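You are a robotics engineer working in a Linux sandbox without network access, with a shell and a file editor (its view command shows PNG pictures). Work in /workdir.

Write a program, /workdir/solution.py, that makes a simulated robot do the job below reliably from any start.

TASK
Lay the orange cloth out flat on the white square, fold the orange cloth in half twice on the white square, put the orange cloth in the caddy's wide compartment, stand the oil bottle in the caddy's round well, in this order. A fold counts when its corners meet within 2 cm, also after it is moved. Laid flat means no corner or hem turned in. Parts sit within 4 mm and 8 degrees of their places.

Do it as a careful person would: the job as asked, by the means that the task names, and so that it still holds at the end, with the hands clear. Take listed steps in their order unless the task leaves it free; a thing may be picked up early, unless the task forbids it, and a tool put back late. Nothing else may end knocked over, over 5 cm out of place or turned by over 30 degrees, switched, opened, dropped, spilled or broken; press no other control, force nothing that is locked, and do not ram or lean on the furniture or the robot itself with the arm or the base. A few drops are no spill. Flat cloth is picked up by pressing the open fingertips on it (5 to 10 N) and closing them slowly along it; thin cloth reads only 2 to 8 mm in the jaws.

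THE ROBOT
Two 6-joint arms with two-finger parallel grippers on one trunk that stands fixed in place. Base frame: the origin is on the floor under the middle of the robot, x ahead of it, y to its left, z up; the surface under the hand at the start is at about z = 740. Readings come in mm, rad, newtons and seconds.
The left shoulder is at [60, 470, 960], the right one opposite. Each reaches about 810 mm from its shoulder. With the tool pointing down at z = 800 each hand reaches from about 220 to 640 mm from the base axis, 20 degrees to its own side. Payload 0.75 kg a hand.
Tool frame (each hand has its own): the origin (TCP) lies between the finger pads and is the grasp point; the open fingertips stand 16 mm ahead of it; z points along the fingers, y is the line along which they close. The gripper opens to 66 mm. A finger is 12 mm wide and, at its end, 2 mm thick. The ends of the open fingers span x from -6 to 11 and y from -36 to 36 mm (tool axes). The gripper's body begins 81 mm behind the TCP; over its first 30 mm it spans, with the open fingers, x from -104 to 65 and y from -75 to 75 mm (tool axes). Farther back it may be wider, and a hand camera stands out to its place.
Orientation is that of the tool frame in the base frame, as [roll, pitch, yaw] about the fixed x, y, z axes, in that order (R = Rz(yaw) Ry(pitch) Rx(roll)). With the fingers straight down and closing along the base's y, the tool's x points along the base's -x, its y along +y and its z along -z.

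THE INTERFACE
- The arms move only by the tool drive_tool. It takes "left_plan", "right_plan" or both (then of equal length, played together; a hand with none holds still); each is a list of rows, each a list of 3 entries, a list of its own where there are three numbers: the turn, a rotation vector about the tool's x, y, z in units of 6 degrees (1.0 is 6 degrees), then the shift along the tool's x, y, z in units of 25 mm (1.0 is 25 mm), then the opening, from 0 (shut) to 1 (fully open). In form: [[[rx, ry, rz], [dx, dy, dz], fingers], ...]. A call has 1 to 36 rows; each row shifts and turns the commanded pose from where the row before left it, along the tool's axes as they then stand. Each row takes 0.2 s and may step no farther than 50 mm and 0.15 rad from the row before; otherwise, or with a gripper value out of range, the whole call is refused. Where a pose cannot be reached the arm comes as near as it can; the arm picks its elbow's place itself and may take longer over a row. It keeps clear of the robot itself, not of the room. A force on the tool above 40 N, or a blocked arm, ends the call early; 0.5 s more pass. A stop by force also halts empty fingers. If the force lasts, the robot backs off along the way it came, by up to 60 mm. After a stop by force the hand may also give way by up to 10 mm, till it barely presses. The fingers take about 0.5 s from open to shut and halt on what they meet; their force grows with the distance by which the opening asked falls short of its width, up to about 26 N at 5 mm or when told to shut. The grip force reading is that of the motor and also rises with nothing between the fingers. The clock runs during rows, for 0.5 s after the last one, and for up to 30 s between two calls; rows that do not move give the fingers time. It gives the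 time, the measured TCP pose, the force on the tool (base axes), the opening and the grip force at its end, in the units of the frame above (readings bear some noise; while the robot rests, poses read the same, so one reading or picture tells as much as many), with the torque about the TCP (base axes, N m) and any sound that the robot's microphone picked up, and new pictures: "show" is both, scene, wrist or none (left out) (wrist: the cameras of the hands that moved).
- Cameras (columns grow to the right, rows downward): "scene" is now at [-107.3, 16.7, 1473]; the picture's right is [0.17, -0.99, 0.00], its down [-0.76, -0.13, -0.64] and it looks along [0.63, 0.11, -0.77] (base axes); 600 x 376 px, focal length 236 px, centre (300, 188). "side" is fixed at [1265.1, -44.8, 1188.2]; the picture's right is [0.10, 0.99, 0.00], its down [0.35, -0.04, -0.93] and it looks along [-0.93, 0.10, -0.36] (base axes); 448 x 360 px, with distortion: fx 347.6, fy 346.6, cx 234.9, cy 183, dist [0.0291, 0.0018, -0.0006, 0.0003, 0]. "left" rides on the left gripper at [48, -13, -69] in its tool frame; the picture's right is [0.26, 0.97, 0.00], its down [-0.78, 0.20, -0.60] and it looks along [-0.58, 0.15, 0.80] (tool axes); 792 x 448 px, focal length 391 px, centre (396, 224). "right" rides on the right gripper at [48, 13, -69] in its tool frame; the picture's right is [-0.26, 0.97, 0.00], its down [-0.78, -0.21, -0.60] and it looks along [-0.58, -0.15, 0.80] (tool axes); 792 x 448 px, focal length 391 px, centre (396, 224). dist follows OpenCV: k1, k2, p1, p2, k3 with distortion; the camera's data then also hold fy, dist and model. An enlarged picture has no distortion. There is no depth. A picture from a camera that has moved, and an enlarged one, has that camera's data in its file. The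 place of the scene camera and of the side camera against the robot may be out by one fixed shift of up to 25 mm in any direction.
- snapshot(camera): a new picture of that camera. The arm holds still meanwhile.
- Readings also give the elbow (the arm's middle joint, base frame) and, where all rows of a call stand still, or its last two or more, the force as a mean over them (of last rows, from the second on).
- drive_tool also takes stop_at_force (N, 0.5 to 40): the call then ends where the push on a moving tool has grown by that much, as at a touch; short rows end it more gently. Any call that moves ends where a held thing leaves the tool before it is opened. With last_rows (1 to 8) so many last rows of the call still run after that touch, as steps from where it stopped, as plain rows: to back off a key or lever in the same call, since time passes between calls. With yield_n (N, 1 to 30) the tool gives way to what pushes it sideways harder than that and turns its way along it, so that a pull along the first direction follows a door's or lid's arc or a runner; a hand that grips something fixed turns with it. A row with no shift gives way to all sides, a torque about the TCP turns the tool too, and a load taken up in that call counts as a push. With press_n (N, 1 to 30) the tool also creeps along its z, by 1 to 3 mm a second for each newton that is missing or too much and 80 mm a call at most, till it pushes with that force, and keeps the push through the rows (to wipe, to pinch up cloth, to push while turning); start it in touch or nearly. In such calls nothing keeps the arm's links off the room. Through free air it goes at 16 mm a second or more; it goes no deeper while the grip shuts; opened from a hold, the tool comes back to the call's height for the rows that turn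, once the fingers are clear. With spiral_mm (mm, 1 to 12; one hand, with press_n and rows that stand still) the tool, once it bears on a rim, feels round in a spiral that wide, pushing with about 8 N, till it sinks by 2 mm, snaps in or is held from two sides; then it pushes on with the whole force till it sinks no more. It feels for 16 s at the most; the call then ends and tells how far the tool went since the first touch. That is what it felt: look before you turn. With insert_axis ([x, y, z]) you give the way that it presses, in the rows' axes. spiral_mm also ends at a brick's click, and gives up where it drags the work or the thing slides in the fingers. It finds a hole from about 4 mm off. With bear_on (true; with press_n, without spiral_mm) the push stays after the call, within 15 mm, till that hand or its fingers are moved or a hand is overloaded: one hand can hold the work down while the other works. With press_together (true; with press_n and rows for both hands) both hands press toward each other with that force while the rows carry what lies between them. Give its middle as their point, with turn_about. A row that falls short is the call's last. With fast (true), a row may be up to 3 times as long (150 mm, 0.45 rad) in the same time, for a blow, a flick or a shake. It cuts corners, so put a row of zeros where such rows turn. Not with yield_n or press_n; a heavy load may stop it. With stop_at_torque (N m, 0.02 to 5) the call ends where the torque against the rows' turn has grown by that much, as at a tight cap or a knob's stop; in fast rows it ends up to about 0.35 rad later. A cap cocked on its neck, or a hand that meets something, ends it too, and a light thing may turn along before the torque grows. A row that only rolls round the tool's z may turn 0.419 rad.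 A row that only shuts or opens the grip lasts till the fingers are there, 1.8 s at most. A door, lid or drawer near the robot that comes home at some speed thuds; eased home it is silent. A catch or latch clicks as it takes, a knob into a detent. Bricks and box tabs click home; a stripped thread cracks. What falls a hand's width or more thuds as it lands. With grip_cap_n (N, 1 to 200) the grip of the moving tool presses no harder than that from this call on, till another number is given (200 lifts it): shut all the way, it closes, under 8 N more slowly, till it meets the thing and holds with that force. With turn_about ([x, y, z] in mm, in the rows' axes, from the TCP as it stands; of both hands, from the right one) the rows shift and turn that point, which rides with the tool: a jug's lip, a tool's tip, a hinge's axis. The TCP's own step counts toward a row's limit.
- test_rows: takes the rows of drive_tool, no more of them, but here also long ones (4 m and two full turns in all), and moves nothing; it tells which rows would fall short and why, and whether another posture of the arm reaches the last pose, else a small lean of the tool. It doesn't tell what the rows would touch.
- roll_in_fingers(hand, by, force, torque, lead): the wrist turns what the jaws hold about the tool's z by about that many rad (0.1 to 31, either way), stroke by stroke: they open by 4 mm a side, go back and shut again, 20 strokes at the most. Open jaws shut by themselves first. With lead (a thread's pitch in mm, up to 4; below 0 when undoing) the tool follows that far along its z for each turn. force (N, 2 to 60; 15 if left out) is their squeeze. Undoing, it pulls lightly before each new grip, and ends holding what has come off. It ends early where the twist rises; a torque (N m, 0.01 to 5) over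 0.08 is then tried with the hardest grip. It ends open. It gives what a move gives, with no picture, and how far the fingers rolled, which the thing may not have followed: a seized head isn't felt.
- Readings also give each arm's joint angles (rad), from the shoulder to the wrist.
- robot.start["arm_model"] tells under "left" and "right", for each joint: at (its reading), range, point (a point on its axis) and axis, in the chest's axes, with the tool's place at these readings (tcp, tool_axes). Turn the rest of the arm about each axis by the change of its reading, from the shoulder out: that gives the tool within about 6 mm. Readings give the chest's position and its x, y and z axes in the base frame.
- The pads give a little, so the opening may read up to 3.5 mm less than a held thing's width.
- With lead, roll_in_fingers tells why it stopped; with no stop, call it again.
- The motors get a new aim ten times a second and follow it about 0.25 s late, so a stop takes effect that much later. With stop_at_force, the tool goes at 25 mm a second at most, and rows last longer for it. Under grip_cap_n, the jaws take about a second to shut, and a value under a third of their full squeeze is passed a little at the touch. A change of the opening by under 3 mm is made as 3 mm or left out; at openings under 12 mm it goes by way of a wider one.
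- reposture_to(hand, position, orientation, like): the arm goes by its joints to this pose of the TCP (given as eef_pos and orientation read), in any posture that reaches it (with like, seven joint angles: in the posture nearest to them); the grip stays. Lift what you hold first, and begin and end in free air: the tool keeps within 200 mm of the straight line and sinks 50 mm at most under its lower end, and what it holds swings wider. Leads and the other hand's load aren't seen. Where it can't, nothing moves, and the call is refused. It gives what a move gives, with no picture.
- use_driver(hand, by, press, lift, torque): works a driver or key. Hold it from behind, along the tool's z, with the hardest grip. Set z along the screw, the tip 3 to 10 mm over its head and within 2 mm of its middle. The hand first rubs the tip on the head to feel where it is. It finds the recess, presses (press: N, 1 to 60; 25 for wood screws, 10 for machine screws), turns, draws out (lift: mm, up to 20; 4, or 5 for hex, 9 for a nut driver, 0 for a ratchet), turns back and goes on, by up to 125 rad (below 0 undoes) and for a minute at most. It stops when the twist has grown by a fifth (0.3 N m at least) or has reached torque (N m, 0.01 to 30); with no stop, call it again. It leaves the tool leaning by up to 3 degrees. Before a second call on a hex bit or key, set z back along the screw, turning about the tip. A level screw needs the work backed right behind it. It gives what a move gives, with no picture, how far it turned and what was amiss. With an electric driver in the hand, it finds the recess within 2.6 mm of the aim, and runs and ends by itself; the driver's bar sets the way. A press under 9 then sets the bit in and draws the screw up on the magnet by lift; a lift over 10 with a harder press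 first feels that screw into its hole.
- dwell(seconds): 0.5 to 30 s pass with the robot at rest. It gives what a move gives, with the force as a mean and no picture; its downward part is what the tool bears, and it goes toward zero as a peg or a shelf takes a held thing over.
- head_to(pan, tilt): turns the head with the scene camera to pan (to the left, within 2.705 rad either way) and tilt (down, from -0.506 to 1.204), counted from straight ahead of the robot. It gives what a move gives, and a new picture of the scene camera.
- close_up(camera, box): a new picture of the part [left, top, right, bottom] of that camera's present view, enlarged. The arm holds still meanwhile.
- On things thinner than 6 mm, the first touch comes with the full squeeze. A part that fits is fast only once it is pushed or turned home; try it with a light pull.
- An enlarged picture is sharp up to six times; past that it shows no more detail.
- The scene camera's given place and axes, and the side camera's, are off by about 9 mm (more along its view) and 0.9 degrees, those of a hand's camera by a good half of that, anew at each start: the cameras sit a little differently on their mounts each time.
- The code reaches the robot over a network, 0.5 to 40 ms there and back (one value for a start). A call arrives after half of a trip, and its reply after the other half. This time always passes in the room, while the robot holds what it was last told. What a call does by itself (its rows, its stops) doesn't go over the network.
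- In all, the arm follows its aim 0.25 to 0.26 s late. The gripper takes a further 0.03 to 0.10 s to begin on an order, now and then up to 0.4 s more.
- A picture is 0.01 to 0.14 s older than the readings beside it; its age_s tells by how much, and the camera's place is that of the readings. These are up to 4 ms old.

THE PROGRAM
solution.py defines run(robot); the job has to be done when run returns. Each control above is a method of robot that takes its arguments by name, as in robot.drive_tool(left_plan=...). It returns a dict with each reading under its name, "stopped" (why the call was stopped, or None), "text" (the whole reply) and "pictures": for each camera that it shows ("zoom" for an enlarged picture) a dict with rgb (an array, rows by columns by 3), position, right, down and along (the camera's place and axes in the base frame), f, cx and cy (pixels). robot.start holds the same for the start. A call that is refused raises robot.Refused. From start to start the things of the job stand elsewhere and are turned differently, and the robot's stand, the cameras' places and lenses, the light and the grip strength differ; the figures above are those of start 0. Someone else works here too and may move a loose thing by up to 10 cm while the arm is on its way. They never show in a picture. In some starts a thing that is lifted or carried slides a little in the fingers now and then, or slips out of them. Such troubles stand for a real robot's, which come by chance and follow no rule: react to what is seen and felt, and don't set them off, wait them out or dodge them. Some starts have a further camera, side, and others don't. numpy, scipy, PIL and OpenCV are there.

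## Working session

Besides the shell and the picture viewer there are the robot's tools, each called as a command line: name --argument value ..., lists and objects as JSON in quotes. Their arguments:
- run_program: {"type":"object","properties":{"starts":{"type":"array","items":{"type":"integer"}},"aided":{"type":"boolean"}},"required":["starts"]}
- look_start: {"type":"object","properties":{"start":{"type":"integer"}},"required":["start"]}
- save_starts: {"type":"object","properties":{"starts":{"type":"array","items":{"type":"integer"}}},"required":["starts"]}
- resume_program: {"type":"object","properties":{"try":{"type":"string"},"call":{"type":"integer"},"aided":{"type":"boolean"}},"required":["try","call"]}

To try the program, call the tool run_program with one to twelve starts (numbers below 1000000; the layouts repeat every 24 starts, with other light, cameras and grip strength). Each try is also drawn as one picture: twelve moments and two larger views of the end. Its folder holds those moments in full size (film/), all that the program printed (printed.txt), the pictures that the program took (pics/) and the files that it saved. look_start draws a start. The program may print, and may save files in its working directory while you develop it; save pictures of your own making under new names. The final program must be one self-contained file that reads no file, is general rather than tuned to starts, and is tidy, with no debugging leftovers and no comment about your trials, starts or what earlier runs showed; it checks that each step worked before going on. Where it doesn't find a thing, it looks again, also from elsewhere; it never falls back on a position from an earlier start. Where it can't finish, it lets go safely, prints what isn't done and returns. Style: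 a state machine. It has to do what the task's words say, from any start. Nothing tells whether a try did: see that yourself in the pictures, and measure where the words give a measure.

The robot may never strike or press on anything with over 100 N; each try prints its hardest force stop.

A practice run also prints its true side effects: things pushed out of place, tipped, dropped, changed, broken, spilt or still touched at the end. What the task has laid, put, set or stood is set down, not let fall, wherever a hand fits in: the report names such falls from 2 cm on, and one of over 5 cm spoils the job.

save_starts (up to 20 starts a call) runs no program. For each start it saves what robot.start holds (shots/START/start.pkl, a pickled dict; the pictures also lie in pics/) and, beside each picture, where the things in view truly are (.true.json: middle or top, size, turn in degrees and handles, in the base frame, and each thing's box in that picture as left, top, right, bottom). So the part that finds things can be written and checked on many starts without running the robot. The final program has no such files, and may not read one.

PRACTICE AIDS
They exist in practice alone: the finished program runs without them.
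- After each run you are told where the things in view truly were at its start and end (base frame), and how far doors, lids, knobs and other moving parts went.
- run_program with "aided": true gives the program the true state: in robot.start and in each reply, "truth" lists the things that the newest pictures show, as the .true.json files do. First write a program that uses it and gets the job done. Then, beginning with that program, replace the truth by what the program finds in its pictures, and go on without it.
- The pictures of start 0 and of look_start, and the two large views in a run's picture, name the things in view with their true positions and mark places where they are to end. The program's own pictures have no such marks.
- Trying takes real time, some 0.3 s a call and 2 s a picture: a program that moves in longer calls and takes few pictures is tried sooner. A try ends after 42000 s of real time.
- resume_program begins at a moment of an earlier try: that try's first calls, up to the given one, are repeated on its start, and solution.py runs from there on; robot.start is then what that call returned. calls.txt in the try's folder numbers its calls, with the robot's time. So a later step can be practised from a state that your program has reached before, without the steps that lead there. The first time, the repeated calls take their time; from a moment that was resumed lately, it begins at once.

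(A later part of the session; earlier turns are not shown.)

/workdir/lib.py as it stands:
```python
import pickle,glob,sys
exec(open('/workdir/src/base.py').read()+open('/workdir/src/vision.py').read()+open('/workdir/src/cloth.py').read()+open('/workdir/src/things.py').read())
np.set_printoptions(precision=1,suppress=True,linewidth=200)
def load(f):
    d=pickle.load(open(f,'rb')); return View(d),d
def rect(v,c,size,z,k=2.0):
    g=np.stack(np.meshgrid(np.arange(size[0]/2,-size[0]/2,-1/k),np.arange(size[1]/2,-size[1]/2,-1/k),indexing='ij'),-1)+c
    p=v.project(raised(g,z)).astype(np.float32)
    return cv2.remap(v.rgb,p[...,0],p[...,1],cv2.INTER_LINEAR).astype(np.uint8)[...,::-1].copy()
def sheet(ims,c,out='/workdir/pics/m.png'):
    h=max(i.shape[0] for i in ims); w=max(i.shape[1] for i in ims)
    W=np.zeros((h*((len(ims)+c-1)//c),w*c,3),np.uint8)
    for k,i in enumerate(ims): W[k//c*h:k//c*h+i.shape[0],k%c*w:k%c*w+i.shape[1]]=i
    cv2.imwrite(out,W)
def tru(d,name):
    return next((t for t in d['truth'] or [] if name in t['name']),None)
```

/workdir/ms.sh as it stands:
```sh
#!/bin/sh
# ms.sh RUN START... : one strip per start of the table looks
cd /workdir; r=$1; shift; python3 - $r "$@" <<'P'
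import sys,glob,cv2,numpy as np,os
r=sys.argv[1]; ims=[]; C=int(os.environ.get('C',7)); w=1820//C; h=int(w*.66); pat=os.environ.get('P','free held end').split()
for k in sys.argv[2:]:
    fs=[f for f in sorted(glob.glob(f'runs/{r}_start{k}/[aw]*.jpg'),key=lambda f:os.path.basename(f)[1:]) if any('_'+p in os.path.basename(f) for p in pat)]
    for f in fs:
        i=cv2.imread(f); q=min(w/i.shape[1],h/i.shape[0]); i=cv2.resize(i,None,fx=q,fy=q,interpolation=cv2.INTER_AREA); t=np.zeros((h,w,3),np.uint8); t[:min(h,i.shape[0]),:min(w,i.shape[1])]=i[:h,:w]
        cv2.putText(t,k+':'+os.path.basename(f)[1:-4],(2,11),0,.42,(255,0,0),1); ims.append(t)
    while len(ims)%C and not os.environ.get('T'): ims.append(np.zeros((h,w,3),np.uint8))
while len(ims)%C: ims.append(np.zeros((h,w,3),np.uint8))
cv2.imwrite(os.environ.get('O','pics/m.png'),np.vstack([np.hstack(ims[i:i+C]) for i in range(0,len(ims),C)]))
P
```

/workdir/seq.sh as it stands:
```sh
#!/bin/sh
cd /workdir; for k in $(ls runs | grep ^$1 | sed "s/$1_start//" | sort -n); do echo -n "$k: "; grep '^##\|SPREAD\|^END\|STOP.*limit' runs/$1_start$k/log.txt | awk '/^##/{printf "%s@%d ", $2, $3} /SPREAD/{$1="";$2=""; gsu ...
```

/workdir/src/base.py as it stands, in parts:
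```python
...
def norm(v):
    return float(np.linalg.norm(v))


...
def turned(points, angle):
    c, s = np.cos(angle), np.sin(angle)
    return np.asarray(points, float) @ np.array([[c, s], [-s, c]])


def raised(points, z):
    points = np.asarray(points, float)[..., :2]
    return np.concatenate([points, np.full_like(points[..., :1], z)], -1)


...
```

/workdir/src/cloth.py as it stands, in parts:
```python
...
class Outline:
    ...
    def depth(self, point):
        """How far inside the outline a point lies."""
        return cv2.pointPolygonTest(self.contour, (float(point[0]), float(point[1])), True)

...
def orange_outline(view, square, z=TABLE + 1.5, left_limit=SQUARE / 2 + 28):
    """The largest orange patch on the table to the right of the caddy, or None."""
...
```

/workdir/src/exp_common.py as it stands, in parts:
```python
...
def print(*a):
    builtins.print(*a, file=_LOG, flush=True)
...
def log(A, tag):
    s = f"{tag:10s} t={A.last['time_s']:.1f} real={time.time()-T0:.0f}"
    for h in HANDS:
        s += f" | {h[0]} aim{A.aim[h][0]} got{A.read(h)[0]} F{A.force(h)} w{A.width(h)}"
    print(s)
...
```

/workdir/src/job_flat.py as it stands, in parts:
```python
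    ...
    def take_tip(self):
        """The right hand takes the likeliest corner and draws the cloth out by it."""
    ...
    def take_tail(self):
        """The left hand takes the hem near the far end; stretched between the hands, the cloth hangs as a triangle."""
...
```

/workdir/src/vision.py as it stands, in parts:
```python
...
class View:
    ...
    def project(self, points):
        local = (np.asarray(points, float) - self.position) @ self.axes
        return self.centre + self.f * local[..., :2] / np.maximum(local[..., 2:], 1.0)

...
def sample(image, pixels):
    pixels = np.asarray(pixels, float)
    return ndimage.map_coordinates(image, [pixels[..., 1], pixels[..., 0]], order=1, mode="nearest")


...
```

View /workdir/pics/m.png

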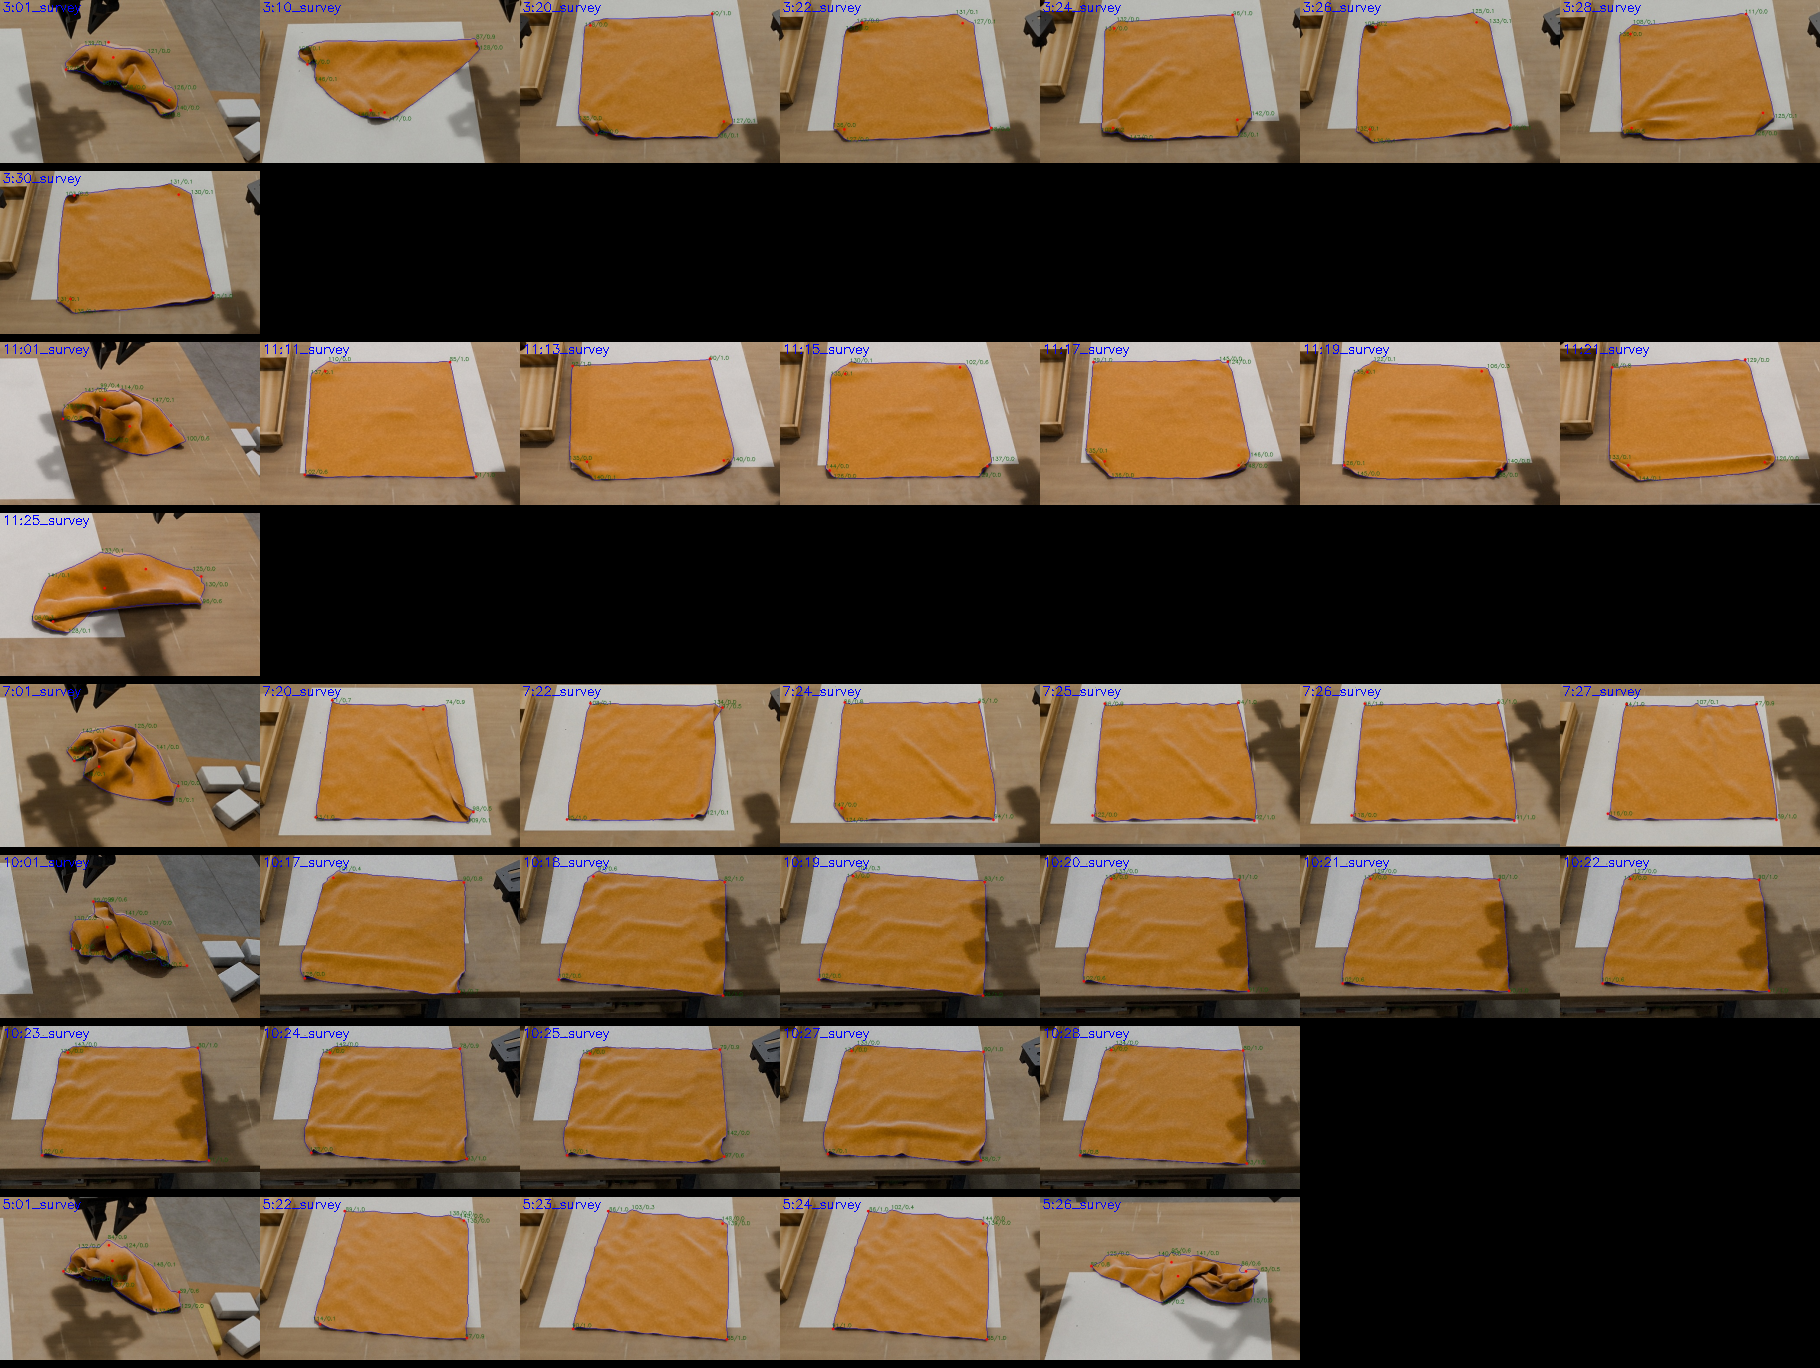

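```bash
cd /workdir; cat > an30.py <<'P'
from lib import *
import os,re
ims=[]
for k in sorted(int(d.split('start')[1]) for d in glob.glob(f'runs/{sys.argv[1]}_start*') if os.path.isdir(d)):
    D=f'runs/{sys.argv[1]}_start{k}'; L=open(D+'/log.txt').read().split('\n'); out=[]
    for f in sorted(glob.glob(D+'/v*take_tail.pkl'),key=lambda f:int(os.path.basename(f)[1:].split('_')[0])):
        v,d=load(f); o=orange_outline(v,d['square'])
        if o is None or not d['truth']: continue
        n=int(os.path.basename(f)[1:].split('_')[0]); i=next(i for i,l in enumerate(L) if l.startswith(f'LOOK {n} '))
        nxt=next((l.split()[1] for l in L[i:] if l.startswith('##')),'')
        A=d['hands']['right'][0]; C=np.array(d['truth']['own_corners'])+np.r_[d['dS'],0]; r=np.linalg.norm(o.points-A[:2],axis=1); t=o.points[r.argmax()]
        out.append('a%d L%d t%d %s'%(np.linalg.norm(C-A,axis=1).min(),r.max(),np.linalg.norm(C[:,:2]-t,axis=1).min(),nxt[5:8]))
    print(k,' | '.join(out))
P
python3 an30.py 028; C=9 T=1 P="take_tail" ./ms.sh 028 3 5 6 7 8 9 10 11 12 14 16 21
```

```text
3 a22 L332 t3 tip | a2 L401 t2 ape | a54 L331 t1 tip | a7 L376 t13 ape | a18 L352 t24 
5 a7 L252 t40 tip | a31 L287 t7 tip | a9 L260 t106 tip | a115 L263 t0 tip | a24 L360 t27 ape
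6 a22 L261 t54 tip | a50 L358 t2 ape | a6 L370 t1 ape
7 a4 L375 t9 ape | a13 L307 t69 tip | a119 L291 t3 tip | a13 L376 t27 ape
8 a35 L282 t34 tip | a29 L305 t36 tip | a61 L327 t3 tip | a7 L340 t3 ape | a35 L345 t18 ape
9 a2 L363 t3 tip | a8 L389 t11 ape | a17 L394 t9 tai | a17 L392 t9 tai | a17 L392 t9 tai | a17 L391 t9 tip | a12 L320 t23 tip | a29 L342 t14 tip
10 a39 L299 t1 tip | a8 L324 t5 tip | a59 L330 t22 tip | a27 L322 t22 ape
11 a27 L350 t19 tip | a19 L376 t27 ape | a9 L359 t34 y | a36 L318 t32 tip | a25 L318 t24 tip | a32 L302 t69 
12 a3 L400 t0 ape
14 a32 L256 t16 tip | a10 L402 t1 ape
16 a15 L380 t2 ape
21 a42 L305 t12 tip | a28 L333 t29 tip | a18 L339 t4 ape | a6 L376 t1 ape | a9 L324 t4 tip | a21 L306 t49 tip | a29 L303 t29 tip | a29 L325 t33 y | a52 L347 t8 tai | a50 L349 t7 
```

View /workdir/pics/m.png

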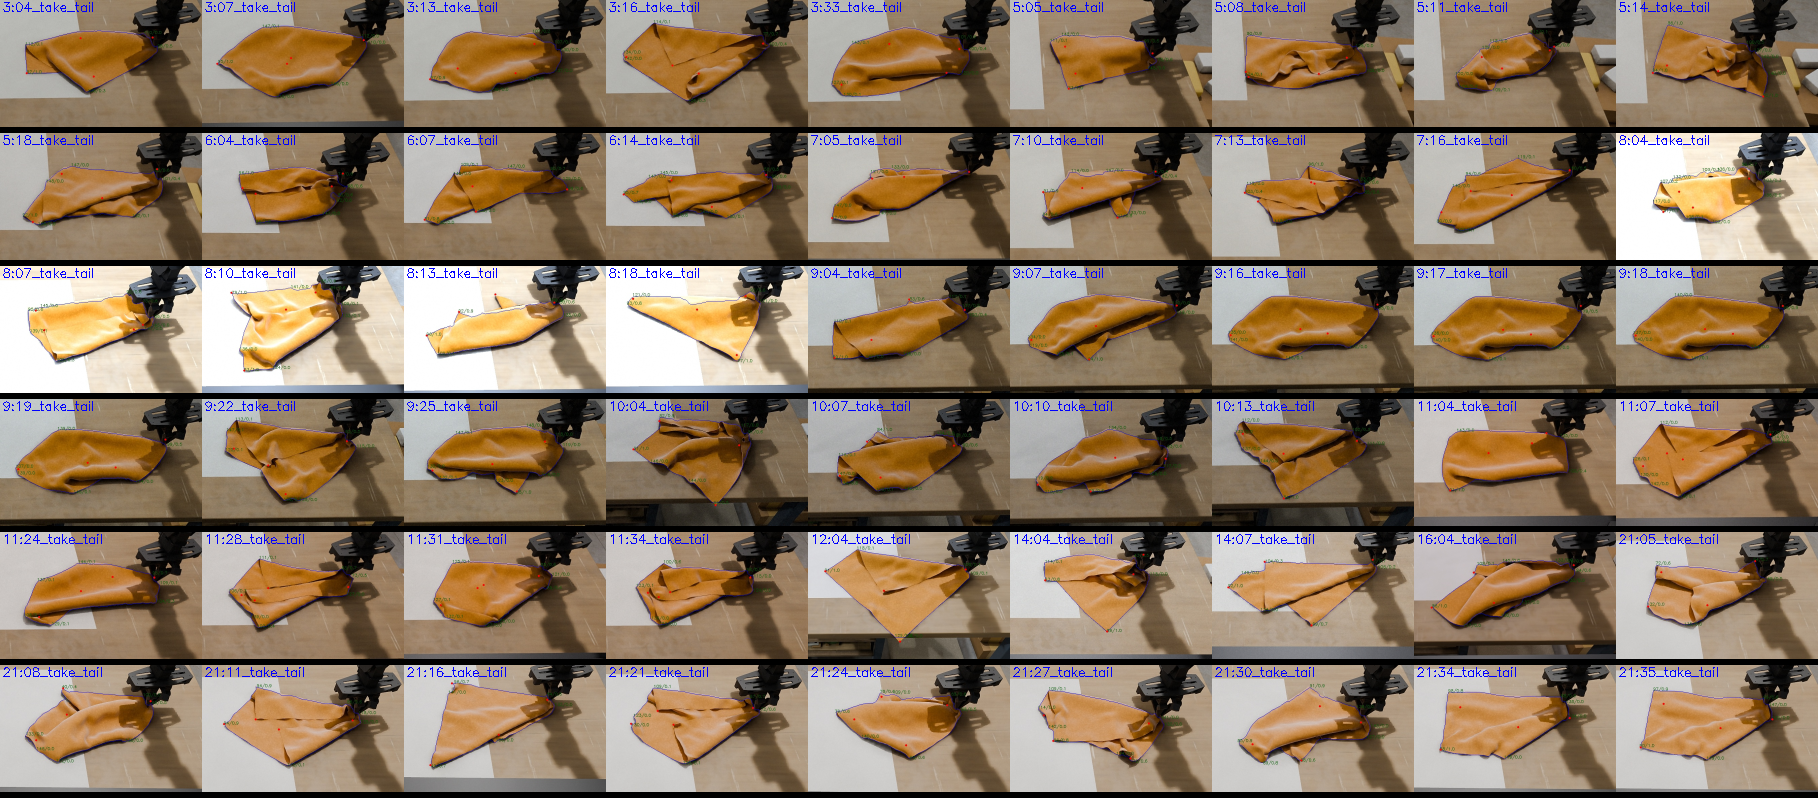

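```bash
cd /workdir; cat > an31.py <<'P'
from lib import *
import os,re
ims=[]
for k in sorted(int(d.split('start')[1]) for d in glob.glob(f'runs/{sys.argv[1]}_start*') if os.path.isdir(d)):
    D=f'runs/{sys.argv[1]}_start{k}'; out=[]
    for f in sorted(glob.glob(D+'/v*take_tail.pkl'),key=lambda f:int(os.path.basename(f)[1:].split('_')[0])):
        n=int(os.path.basename(f)[1:].split('_')[0]); g=D+'/v%02d_hang.pkl'%(n-1)
        if not os.path.exists(g): continue
        v,d=load(f); o=orange_outline(v,d['square']); vh,h=load(g)
        if o is None or not d['truth'] or not h['truth']: continue
        A=d['hands']['right'][0]; C=np.array(d['truth']['own_corners'])+np.r_[d['dS'],0]; r=np.linalg.norm(o.points-A[:2],axis=1)
        H=h['hands']['right']; Ch=np.array(h['truth']['own_corners'])+np.r_[d['dS'],0]; dh=np.linalg.norm(Ch-H[0],axis=1); dl=np.linalg.norm(C-A,axis=1); q=np.argsort(dh)
        s='w%.1f hang%s laid%s L%d'%(H[2],dh[q].astype(int).tolist(),dl[q].astype(int).tolist(),r.max()); print(k,n,s.replace(', ',','))
        i=cv2.imread(g.replace('/v','/a').replace('.pkl','.jpg')); qq=min(200/i.shape[1],150/i.shape[0]); i=cv2.resize(i,None,fx=qq,fy=qq,interpolation=cv2.INTER_AREA); cv2.putText(i,f'{k}:{n}',(2,11),0,.42,(255,0,0),1); ims.append(i)
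sheet(ims,11)
P
python3 an31.py 028 | paste - - 
```

```text
3 4 w2.9 hang[20,256,285,391] laid[22,185,183,333] L332	3 7 w2.6 hang[5,256,294,411] laid[2,208,225,404] L401
3 13 w2.6 hang[70,185,280,334] laid[54,129,258,333] L331	3 16 w2.1 hang[6,230,261,383] laid[7,218,256,368] L376
3 33 w2.6 hang[18,221,267,355] laid[18,188,88,331] L352	5 5 w3.2 hang[7,212,214,312] laid[7,201,233,213] L252
5 8 w2.2 hang[141,143,293,308] laid[135,31,281,289] L287	5 11 w2.0 hang[12,35,262,288] laid[9,32,173,139] L260
5 14 w4.2 hang[123,133,250,273] laid[115,126,221,263] L263	5 18 w1.8 hang[19,254,271,398] laid[24,157,242,344] L360
6 4 w2.9 hang[20,30,243,251] laid[29,22,255,223] L261	6 7 w3.1 hang[46,224,261,353] laid[50,238,214,360] L358
6 14 w2.5 hang[12,252,275,396] laid[6,250,175,371] L370	7 5 w1.8 hang[4,275,275,395] laid[4,164,257,379] L375
7 10 w2.3 hang[24,270,270,377] laid[13,187,161,285] L307	7 13 w3.4 hang[98,127,305,311] laid[119,120,292,265] L291
7 16 w1.8 hang[16,274,275,399] laid[13,172,272,359] L376	8 4 w2.0 hang[41,247,248,348] laid[35,212,195,267] L282
8 7 w2.6 hang[33,193,294,363] laid[29,53,270,286] L305	8 10 w2.6 hang[26,202,282,355] laid[61,138,285,330] L327
8 13 w2.6 hang[7,248,290,394] laid[7,145,245,341] L340	8 18 w1.7 hang[35,163,284,362] laid[35,177,163,330] L345
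9 4 w1.5 hang[4,252,297,396] laid[2,140,262,360] L363	9 7 w1.1 hang[12,264,295,393] laid[8,213,273,381] L389
9 16 w1.9 hang[23,247,305,396] laid[17,210,150,388] L394	9 22 w2.7 hang[16,240,265,378] laid[12,229,234,297] L320
9 25 w2.7 hang[20,246,260,363] laid[29,181,187,331] L342	10 4 w2.1 hang[43,213,240,337] laid[39,227,236,301] L299
10 7 w2.1 hang[7,271,271,390] laid[8,230,228,318] L324	10 10 w1.8 hang[67,223,278,343] laid[59,117,231,334] L330
10 13 w3.1 hang[32,203,282,370] laid[27,201,275,299] L322	11 4 w2.0 hang[48,222,300,378] laid[27,73,200,351] L350
11 7 w1.7 hang[17,247,301,408] laid[19,247,281,355] L376	11 24 w2.2 hang[7,257,260,363] laid[9,100,192,331] L359
11 28 w1.7 hang[41,184,280,365] laid[36,212,263,289] L318	11 31 w2.4 hang[24,217,263,340] laid[25,194,169,310] L318
11 34 w2.0 hang[31,202,275,370] laid[32,220,253,275] L302	12 4 w1.7 hang[5,244,301,404] laid[3,249,299,400] L400
14 4 w2.8 hang[31,47,226,242] laid[32,41,213,257] L256	14 7 w1.5 hang[14,266,301,409] laid[10,264,298,404] L402
16 4 w1.4 hang[18,269,291,408] laid[15,256,234,383] L380	21 5 w2.4 hang[35,177,262,330] laid[42,168,253,310] L305
21 8 w2.0 hang[31,234,288,376] laid[28,220,211,311] L333	21 11 w2.7 hang[14,221,248,365] laid[18,204,256,341] L339
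21 16 w1.7 hang[5,238,276,403] laid[6,183,261,378] L376	21 21 w2.0 hang[14,229,234,358] laid[9,220,250,324] L324
21 24 w2.7 hang[23,240,262,313] laid[21,187,176,263] L306	21 27 w2.7 hang[31,187,282,345] laid[29,171,278,287] L303
21 30 w2.7 hang[28,196,285,328] laid[29,102,217,295] L325	21 34 w1.7 hang[48,176,271,360] laid[52,141,266,351] L347
```

```bash
cd /workdir; for r in 006 007 008 015 018 028; do echo $r $(ls runs/${r}_start*/v*.pkl 2>/dev/null | sed 's/.*v[0-9]*_//; s/.pkl//' | sort | uniq -c | tr '\n' ' '); done; python3 - <<'P'
import pickle,glob
for r in ('007','008','015','018'):
    f=sorted(glob.glob(f'/workdir/runs/{r}_start*/v0[3-4]*.pkl'))[0]; d=pickle.load(open(f,'rb')); print(f,list(d.keys()))
P
python3 -c "import sklearn; print(sklearn.__version__)"; df -h /workdir | tail -1; du -sh runs
```

```text
006 6 end 10 laid 10 lifted 6 s0 6 s1 6 s2 6 s3 6 s4 10 taut
007 12 end 52 free 36 hang 55 held 36 shaken 18 spread 26 tri 26 trishaken
008 57 survey 25 take_apex 44 take_tail 49 take_tip 18 trial
015 2 check_half 1 check_quarter 46 hang 1 stowed 32 survey 17 take_apex 75 take_tail 81 take_tip
018 7 check_half 7 check_quarter 14 halfcorner 112 hang 7 quarter 7 stack 3 stowed 49 survey 20 take_apex 45 take_tail 59 take_tip
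028 6 check_half 6 check_quarter 114 hang 6 quarter_z 6 stowed 81 survey 17 take_apex 54 take_tail 58 take_tip
/workdir/runs/007_start0/v03_shaken.pkl ['rgb', 'position', 'right', 'down', 'along', 'f', 'cx', 'cy', 'square', 'truth', 'hands', 'dS']
/workdir/runs/008_start0/v03_take_tail.pkl ['rgb', 'position', 'right', 'down', 'along', 'f', 'cx', 'cy', 'square', 'truth', 'hands', 'dS']
/workdir/runs/015_start0/v03_take_tail.pkl ['rgb', 'position', 'right', 'down', 'along', 'f', 'cx', 'cy', 'square', 'truth', 'hands', 'dS']
/workdir/runs/018_start0/v03_hang.pkl ['rgb', 'position', 'right', 'down', 'along', 'f', 'cx', 'cy', 'square', 'truth', 'hands', 'dS', 'well', 'caddy_yaw']
/dev/vda        252G  3.8G   78G   5% /
2.1G	runsTraceback (most recent call last):
  File "<string>", line 1, in <module>
    import sklearn; print(sklearn.__version__)
    ^^^^^^^^^^^^^^
ModuleNotFoundError: No module named 'sklearn'
```

```bash
cd /workdir; cat > an32.py <<'P'
from lib import *
import os
rows=[]
for r in ('008','015','018','028'):
  for D in sorted(glob.glob(f'runs/{r}_start*')):
    if not os.path.isdir(D): continue
    fs=sorted(glob.glob(D+'/v*take_tip.pkl'),key=lambda f:int(os.path.basename(f)[1:].split('_')[0]))
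    for j,f in enumerate(fs):
        v,d=load(f); o=orange_outline(v,d['square'])
        if o is None or not d['truth'] or o.area>.8*9e4: continue
        C=np.array(d['truth']['own_corners'])+np.r_[d['dS'],0]; L=np.log(cv2.GaussianBlur(v.rgb[...,0],(0,0),.7)+6)
        far=np.linalg.norm(o.points-o.middle,axis=1).max()
        for t in o.tips:
            dist=np.linalg.norm(C[:,:2]-t.place,axis=1); q=dist.argmin()
            g=np.array([t.place+rr*turned(t.inward,a*min(t.angle/2,.9)) for rr in np.arange(8,44,2.) for a in np.linspace(-.75,.75,9)])
            px=v.project(raised(g,742)); b=sample(L,px); G=sample(ndimage.gaussian_gradient_magnitude(L,.8),px)
            ref=np.median(sample(L,v.project(raised(o.middle+(o.points-o.middle)*.6,745))))
            go=np.array([t.place+rr*turned(t.inward,s*t.angle/2)+3.5*turned(t.inward,s*(t.angle/2+np.pi/2)) for rr in np.arange(2,26,2.) for s in (1,-1)]); go2=go+(go-t.place-10*t.inward)*1.2
            sh=np.percentile(sample(L,v.project(raised(go,740))),20)-np.median(sample(L,v.project(raised(go2,740))))
            rows.append(dict(f=f,first=j==0,place=t.place,angle=np.degrees(t.angle),lo=min(t.runs),hi=max(t.runs),c=t.cornerness,rel=norm(t.place-o.middle)/far,r=norm(t.place-o.middle),std=b.std(),g=np.percentile(G,92),dark=np.percentile(b,5)-np.median(b),bright=np.median(b)-ref,sh=sh,dist=dist[q],z=C[q,2]-741,left=-t.inward[1],far=-t.inward[0],blunt=-o.depth(t.place)))
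pickle.dump(rows,open('tips.pkl','wb')); print(len(rows), np.mean([r['dist']<8 for r in rows]), len({r['f'] for r in rows}))
P
time python3 an32.py
cat > an33.py <<'P'
import pickle,numpy as np
from scipy import optimize
R=pickle.load(open('tips.pkl','rb'))
def feats(r): return dict(a90=abs(r['angle']-88)/20,obt=max(r['angle']-100,0)/20,lo=np.log(r['lo']/40),hi=np.log(r['hi']/60),rel=r['rel'],g=np.log(r['g']+.004),dark=max(r['dark'],-.6),bright=abs(r['bright']),sh=max(r['sh'],-.6),blunt=r['blunt'],left=r['left'],far=r['far'])
for first in (True,False):
    S=[r for r in R if r['first']==first]; y=np.array([r['dist']<9 for r in S],float); F=[feats(r) for r in S]
    for keys in (list(F[0]),['a90','obt','lo','rel'],['a90','lo','rel','g'],['a90','lo','rel','g','blunt'],['a90','lo','rel','g','blunt','sh']):
        X=np.array([[f[k] for k in keys]+[1] for f in F])
        w=optimize.minimize(lambda w:np.sum(np.logaddexp(0,X@w)-y*(X@w))+.1*w@w,np.zeros(X.shape[1])).x; p=X@w
        best={}
        for r,s in zip(S,p):
            if r['f'] not in best or s>best[r['f']][0]: best[r['f']]=(s,r['dist'])
        d=np.array([b[1] for b in best.values()])
        print(first,len(d),'top1<9 %.2f <25 %.2f'%((d<9).mean(),(d<25).mean()),'ll %.3f'%np.mean(np.logaddexp(0,p)-y*p),dict(zip(keys+['c'],w.round(2))))
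    for name,fn in (('cornerness',lambda r:r['c']+r['r']/400),('oracle',lambda r:-r['dist'])):
        d=np.array([max((r for r in S if r['f']==f),key=fn)['dist'] for f in {r['f'] for r in S}]); print('  ',name,(d<9).mean().round(2),(d<25).mean().round(2))
P
python3 an33.py | sed 's/np.float64//g'
```

```text
1729 0.16888374783111626 235
True 48 top1<9 0.88 <25 0.90 ll 0.201 {'a90': (-3.28), 'obt': (1.05), 'lo': (-2.71), 'hi': (1.0), 'rel': (5.55), 'g': (-0.29), 'dark': (0.38), 'bright': (-1.77), 'sh': (0.32), 'blunt': (-0.6), 'left': (0.83), 'far': (-1.51), 'c': (-3.69)}
True 48 top1<9 0.79 <25 0.81 ll 0.245 {'a90': (-3.43), 'obt': (1.98), 'lo': (-1.74), 'rel': (6.17), 'c': (-4.84)}
True 48 top1<9 0.81 <25 0.81 ll 0.251 {'a90': (-2.06), 'lo': (-1.6), 'rel': (6.22), 'g': (0.27), 'c': (-4.59)}
True 48 top1<9 0.83 <25 0.83 ll 0.243 {'a90': (-2.26), 'lo': (-1.45), 'rel': (6.23), 'g': (0.24), 'blunt': (-0.41), 'c': (-3.74)}
True 48 top1<9 0.88 <25 0.88 ll 0.230 {'a90': (-2.34), 'lo': (-1.42), 'rel': (6.0), 'g': (-0.11), 'blunt': (-0.45), 'sh': (-2.2), 'c': (-4.87)}
   cornerness 0.71 0.73
   oracle 0.96 1.0
False 187 top1<9 0.66 <25 0.76 ll 0.291 {'a90': (0.2), 'obt': (-2.3), 'lo': (-0.03), 'hi': (-0.39), 'rel': (0.89), 'g': (0.05), 'dark': (2.64), 'bright': (-0.27), 'sh': (3.45), 'blunt': (-0.51), 'left': (1.1), 'far': (-1.82), 'c': (1.18)}
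False 187 top1<9 0.50 <25 0.58 ll 0.384 {'a90': (-0.54), 'obt': (-1.07), 'lo': (0.66), 'rel': (-0.09), 'c': (-0.26)}
False 187 top1<9 0.51 <25 0.63 ll 0.375 {'a90': (-1.3), 'lo': (0.27), 'rel': (0.25), 'g': (-0.47), 'c': (-1.64)}
False 187 top1<9 0.56 <25 0.68 ll 0.361 {'a90': (-1.46), 'lo': (0.24), 'rel': (0.59), 'g': (-0.41), 'blunt': (-0.4), 'c': (-0.94)}
False 187 top1<9 0.56 <25 0.71 ll 0.359 {'a90': (-1.49), 'lo': (0.22), 'rel': (0.65), 'g': (-0.46), 'blunt': (-0.41), 'sh': (-0.69), 'c': (-1.25)}
   cornerness 0.52 0.6
   oracle 0.82 0.96
real	0m19.228s
user	0m17.062s
sys	0m2.278s
```

```bash
cd /workdir; cat > an34.py <<'P'
import pickle,numpy as np
from scipy import optimize
R=pickle.load(open('tips.pkl','rb'))
def feats(r): return dict(obt=max(r['angle']-95,0)/20,acute=max(70-r['angle'],0)/20,rel=r['rel'],dark=max(r['dark'],-.6),sh=np.clip(r['sh'],-.6,0),blunt=r['blunt'],left=r['left'],far=r['far'],lo=min(r['lo'],50)/50)
S=R; y=np.array([r['dist']<9 for r in S],float); F=[feats(r) for r in S]
for keys in (list(F[0]),['obt','rel','dark','sh','blunt','left','far'],['obt','rel','dark','sh','blunt','far'],['obt','dark','blunt','left','far','rel'],['obt','sh','blunt','left','far','rel']):
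    X=np.array([[f[k] for k in keys]+[1] for f in F])
    w=optimize.minimize(lambda w:np.sum(np.logaddexp(0,X@w)-y*(X@w))+.1*w@w,np.zeros(X.shape[1])).x; p=X@w
    print('ll %.3f'%np.mean(np.logaddexp(0,p)-y*p),dict(zip(keys+['c'],w.round(2).tolist())))
    for first in (True,False):
        best={}
        for r,s in zip(S,p):
            if r['first']==first and (r['f'] not in best or s>best[r['f']][0]): best[r['f']]=(s,r['dist'])
        b=np.array(list(best.values())); d=b[:,1]
        print('  ',first,'top1<9 %.2f <25 %.2f'%((d<9).mean(),(d<25).mean()),[('>%.1f'%t,int((b[:,0]>t).sum()),round(float((d[b[:,0]>t]<9).mean()),2)) for t in (0,1)])
P
python3 an34.py
cat > an35.py <<'P'
from lib import *
import os
n=0;m=0
for r in ('018','028'):
  for f in sorted(glob.glob(f'runs/{r}_start*/v*take_tail.pkl')):
        v,d=load(f); o=orange_outline(v,d['square'])
        if o is None or not d['truth']: continue
        C=np.array(d['truth']['own_corners'])+np.r_[d['dS'],0]; A=d['hands']['right'][0]; dd=np.linalg.norm(C-A,axis=1); a=dd.argmin(); n+=1; s=[]
        for t in o.tips:
            dist=np.linalg.norm(C[:,:2]-t.place,axis=1); q=dist.argmin(); r_=norm(t.place-A[:2])
            if 200<r_<330 and t.cornerness>.6: s.append('%s r%d a%d c%.1f f%.1f'%('SIDE' if dist[q]<9 and (q-a)%2 else 'opp' if dist[q]<9 else 'no%d'%dist[q],r_,np.degrees(t.angle),t.cornerness,-t.inward[0]))
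        if s and dd[a]<25: print(f[5:-14],'a%d L%d'%(dd[a],np.linalg.norm(o.points-A[:2],axis=1).max()),s)
        m+=dd[a]<25
print(n,m)
P
python3 an35.py
```

```text
ll 0.284 {'obt': -1.97, 'acute': 0.62, 'rel': 2.06, 'dark': 2.3, 'sh': 2.96, 'blunt': -0.57, 'left': 1.01, 'far': -1.82, 'lo': -1.13, 'c': 1.02}
   True top1<9 0.79 <25 0.81 [('>0.0', 36, 0.83), ('>1.0', 18, 0.78)]
   False top1<9 0.66 <25 0.76 [('>0.0', 125, 0.82), ('>1.0', 76, 0.89)]
ll 0.288 {'obt': -1.98, 'rel': 1.79, 'dark': 2.04, 'sh': 2.7, 'blunt': -0.56, 'left': 0.94, 'far': -1.67, 'c': 0.37}
   True top1<9 0.85 <25 0.88 [('>0.0', 36, 0.83), ('>1.0', 15, 0.8)]
   False top1<9 0.66 <25 0.78 [('>0.0', 129, 0.78), ('>1.0', 78, 0.9)]
ll 0.305 {'obt': -1.97, 'rel': 1.66, 'dark': 2.19, 'sh': 1.98, 'blunt': -0.58, 'far': -1.58, 'c': 0.5}
   True top1<9 0.75 <25 0.77 [('>0.0', 42, 0.76), ('>1.0', 9, 0.78)]
   False top1<9 0.60 <25 0.73 [('>0.0', 122, 0.77), ('>1.0', 55, 0.89)]
ll 0.298 {'obt': -2.02, 'dark': 2.46, 'blunt': -0.56, 'left': 0.8, 'far': -1.05, 'rel': 2.02, 'c': -0.37}
   True top1<9 0.83 <25 0.83 [('>0.0', 37, 0.84), ('>1.0', 5, 0.4)]
   False top1<9 0.64 <25 0.78 [('>0.0', 134, 0.73), ('>1.0', 63, 0.84)]
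ll 0.297 {'obt': -1.97, 'sh': 3.27, 'blunt': -0.57, 'left': 0.98, 'far': -1.64, 'rel': 1.76, 'c': -0.1}
   True top1<9 0.88 <25 0.90 [('>0.0', 41, 0.85), ('>1.0', 18, 0.72)]
   False top1<9 0.67 <25 0.78 [('>0.0', 128, 0.8), ('>1.0', 79, 0.89)]
018_start1/v21 a5 L378 ['no16 r266 a83 c0.8 f0.6']
018_start1/v26 a18 L333 ['SIDE r270 a82 c0.9 f-0.8']
018_start11/v10 a14 L305 ['no15 r306 a95 c0.8 f-0.8']
018_start13/v07 a7 L323 ['no24 r323 a95 c0.7 f-0.1']
018_start18/v12 a9 L394 ['SIDE r280 a84 c0.8 f-1.0', 'no10 r250 a85 c0.8 f0.9']
018_start20/v05 a5 L375 ['no62 r294 a81 c0.7 f-0.9']
018_start20/v13 a7 L367 ['no110 r271 a91 c0.8 f0.9']
018_start4/v07 a11 L353 ['SIDE r250 a58 c0.8 f-0.7']
028_start10/v07 a8 L324 ['no55 r205 a84 c1.0 f1.0', 'no25 r320 a84 c0.8 f-0.9']
028_start14/v07 a10 L402 ['SIDE r261 a99 c0.7 f-1.0']
028_start21/v11 a18 L339 ['no116 r265 a94 c0.9 f0.9']
028_start21/v16 a6 L376 ['no16 r256 a96 c0.7 f0.7']
028_start5/v05 a7 L252 ['SIDE r234 a83 c1.0 f-0.9']
028_start6/v04 a22 L261 ['no57 r261 a96 c1.0 f0.6', 'no82 r253 a94 c1.0 f-0.8']
028_start6/v14 a6 L370 ['no88 r274 a98 c0.8 f-1.0']
028_start7/v10 a13 L307 ['opp r284 a91 c0.9 f0.6']
028_start7/v16 a13 L376 ['no60 r276 a94 c0.6 f0.8']
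028_start8/v13 a7 L340 ['SIDE r245 a92 c0.9 f0.9']
028_start9/v07 a8 L389 ['SIDE r277 a84 c1.0 f-1.0']
99 55
```

```bash
cd /workdir; cat > an36.py <<'P'
from lib import *
import os
ims=[]
for r in sys.argv[1:]:
  for D in sorted(glob.glob(f'runs/{r}_start*')):
    if not os.path.isdir(D): continue
    L=open(D+'/log.txt').read().split('\n'); fs=sorted(glob.glob(D+'/a*.jpg'),key=lambda f:int(os.path.basename(f)[1:].split('_')[0]))
    for j,f in enumerate(fs):
        if 'take_apex' not in f: continue
        n=int(os.path.basename(f)[1:].split('_')[0]); i=next(i for i,l in enumerate(L) if l.startswith(f'LOOK {n} '))
        nxt=next((l.split()[1] for l in L[i:] if l.startswith('##')),'')
        trio=[[g for g in fs[:j] if 'take_tail' in g][-1],f]+([g for g in fs[j:] if 'survey' in g][:1] if nxt=='lay_open' else [None])
        t=np.zeros((132,3*198+4,3),np.uint8)
        for m,g in enumerate(trio):
            if g is None: continue
            im=cv2.imread(g); q=min(198/im.shape[1],130/im.shape[0]); im=cv2.resize(im,None,fx=q,fy=q,interpolation=cv2.INTER_AREA); t[:im.shape[0],m*198:m*198+im.shape[1]]=im
        cv2.putText(t,D[5:].replace('_start',':')+':%d'%n,(2,11),0,.42,(255,0,0),1); ims.append(t)
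sheet(ims,3)
P
python3 an36.py 018 028
```

```text
(no output)
```

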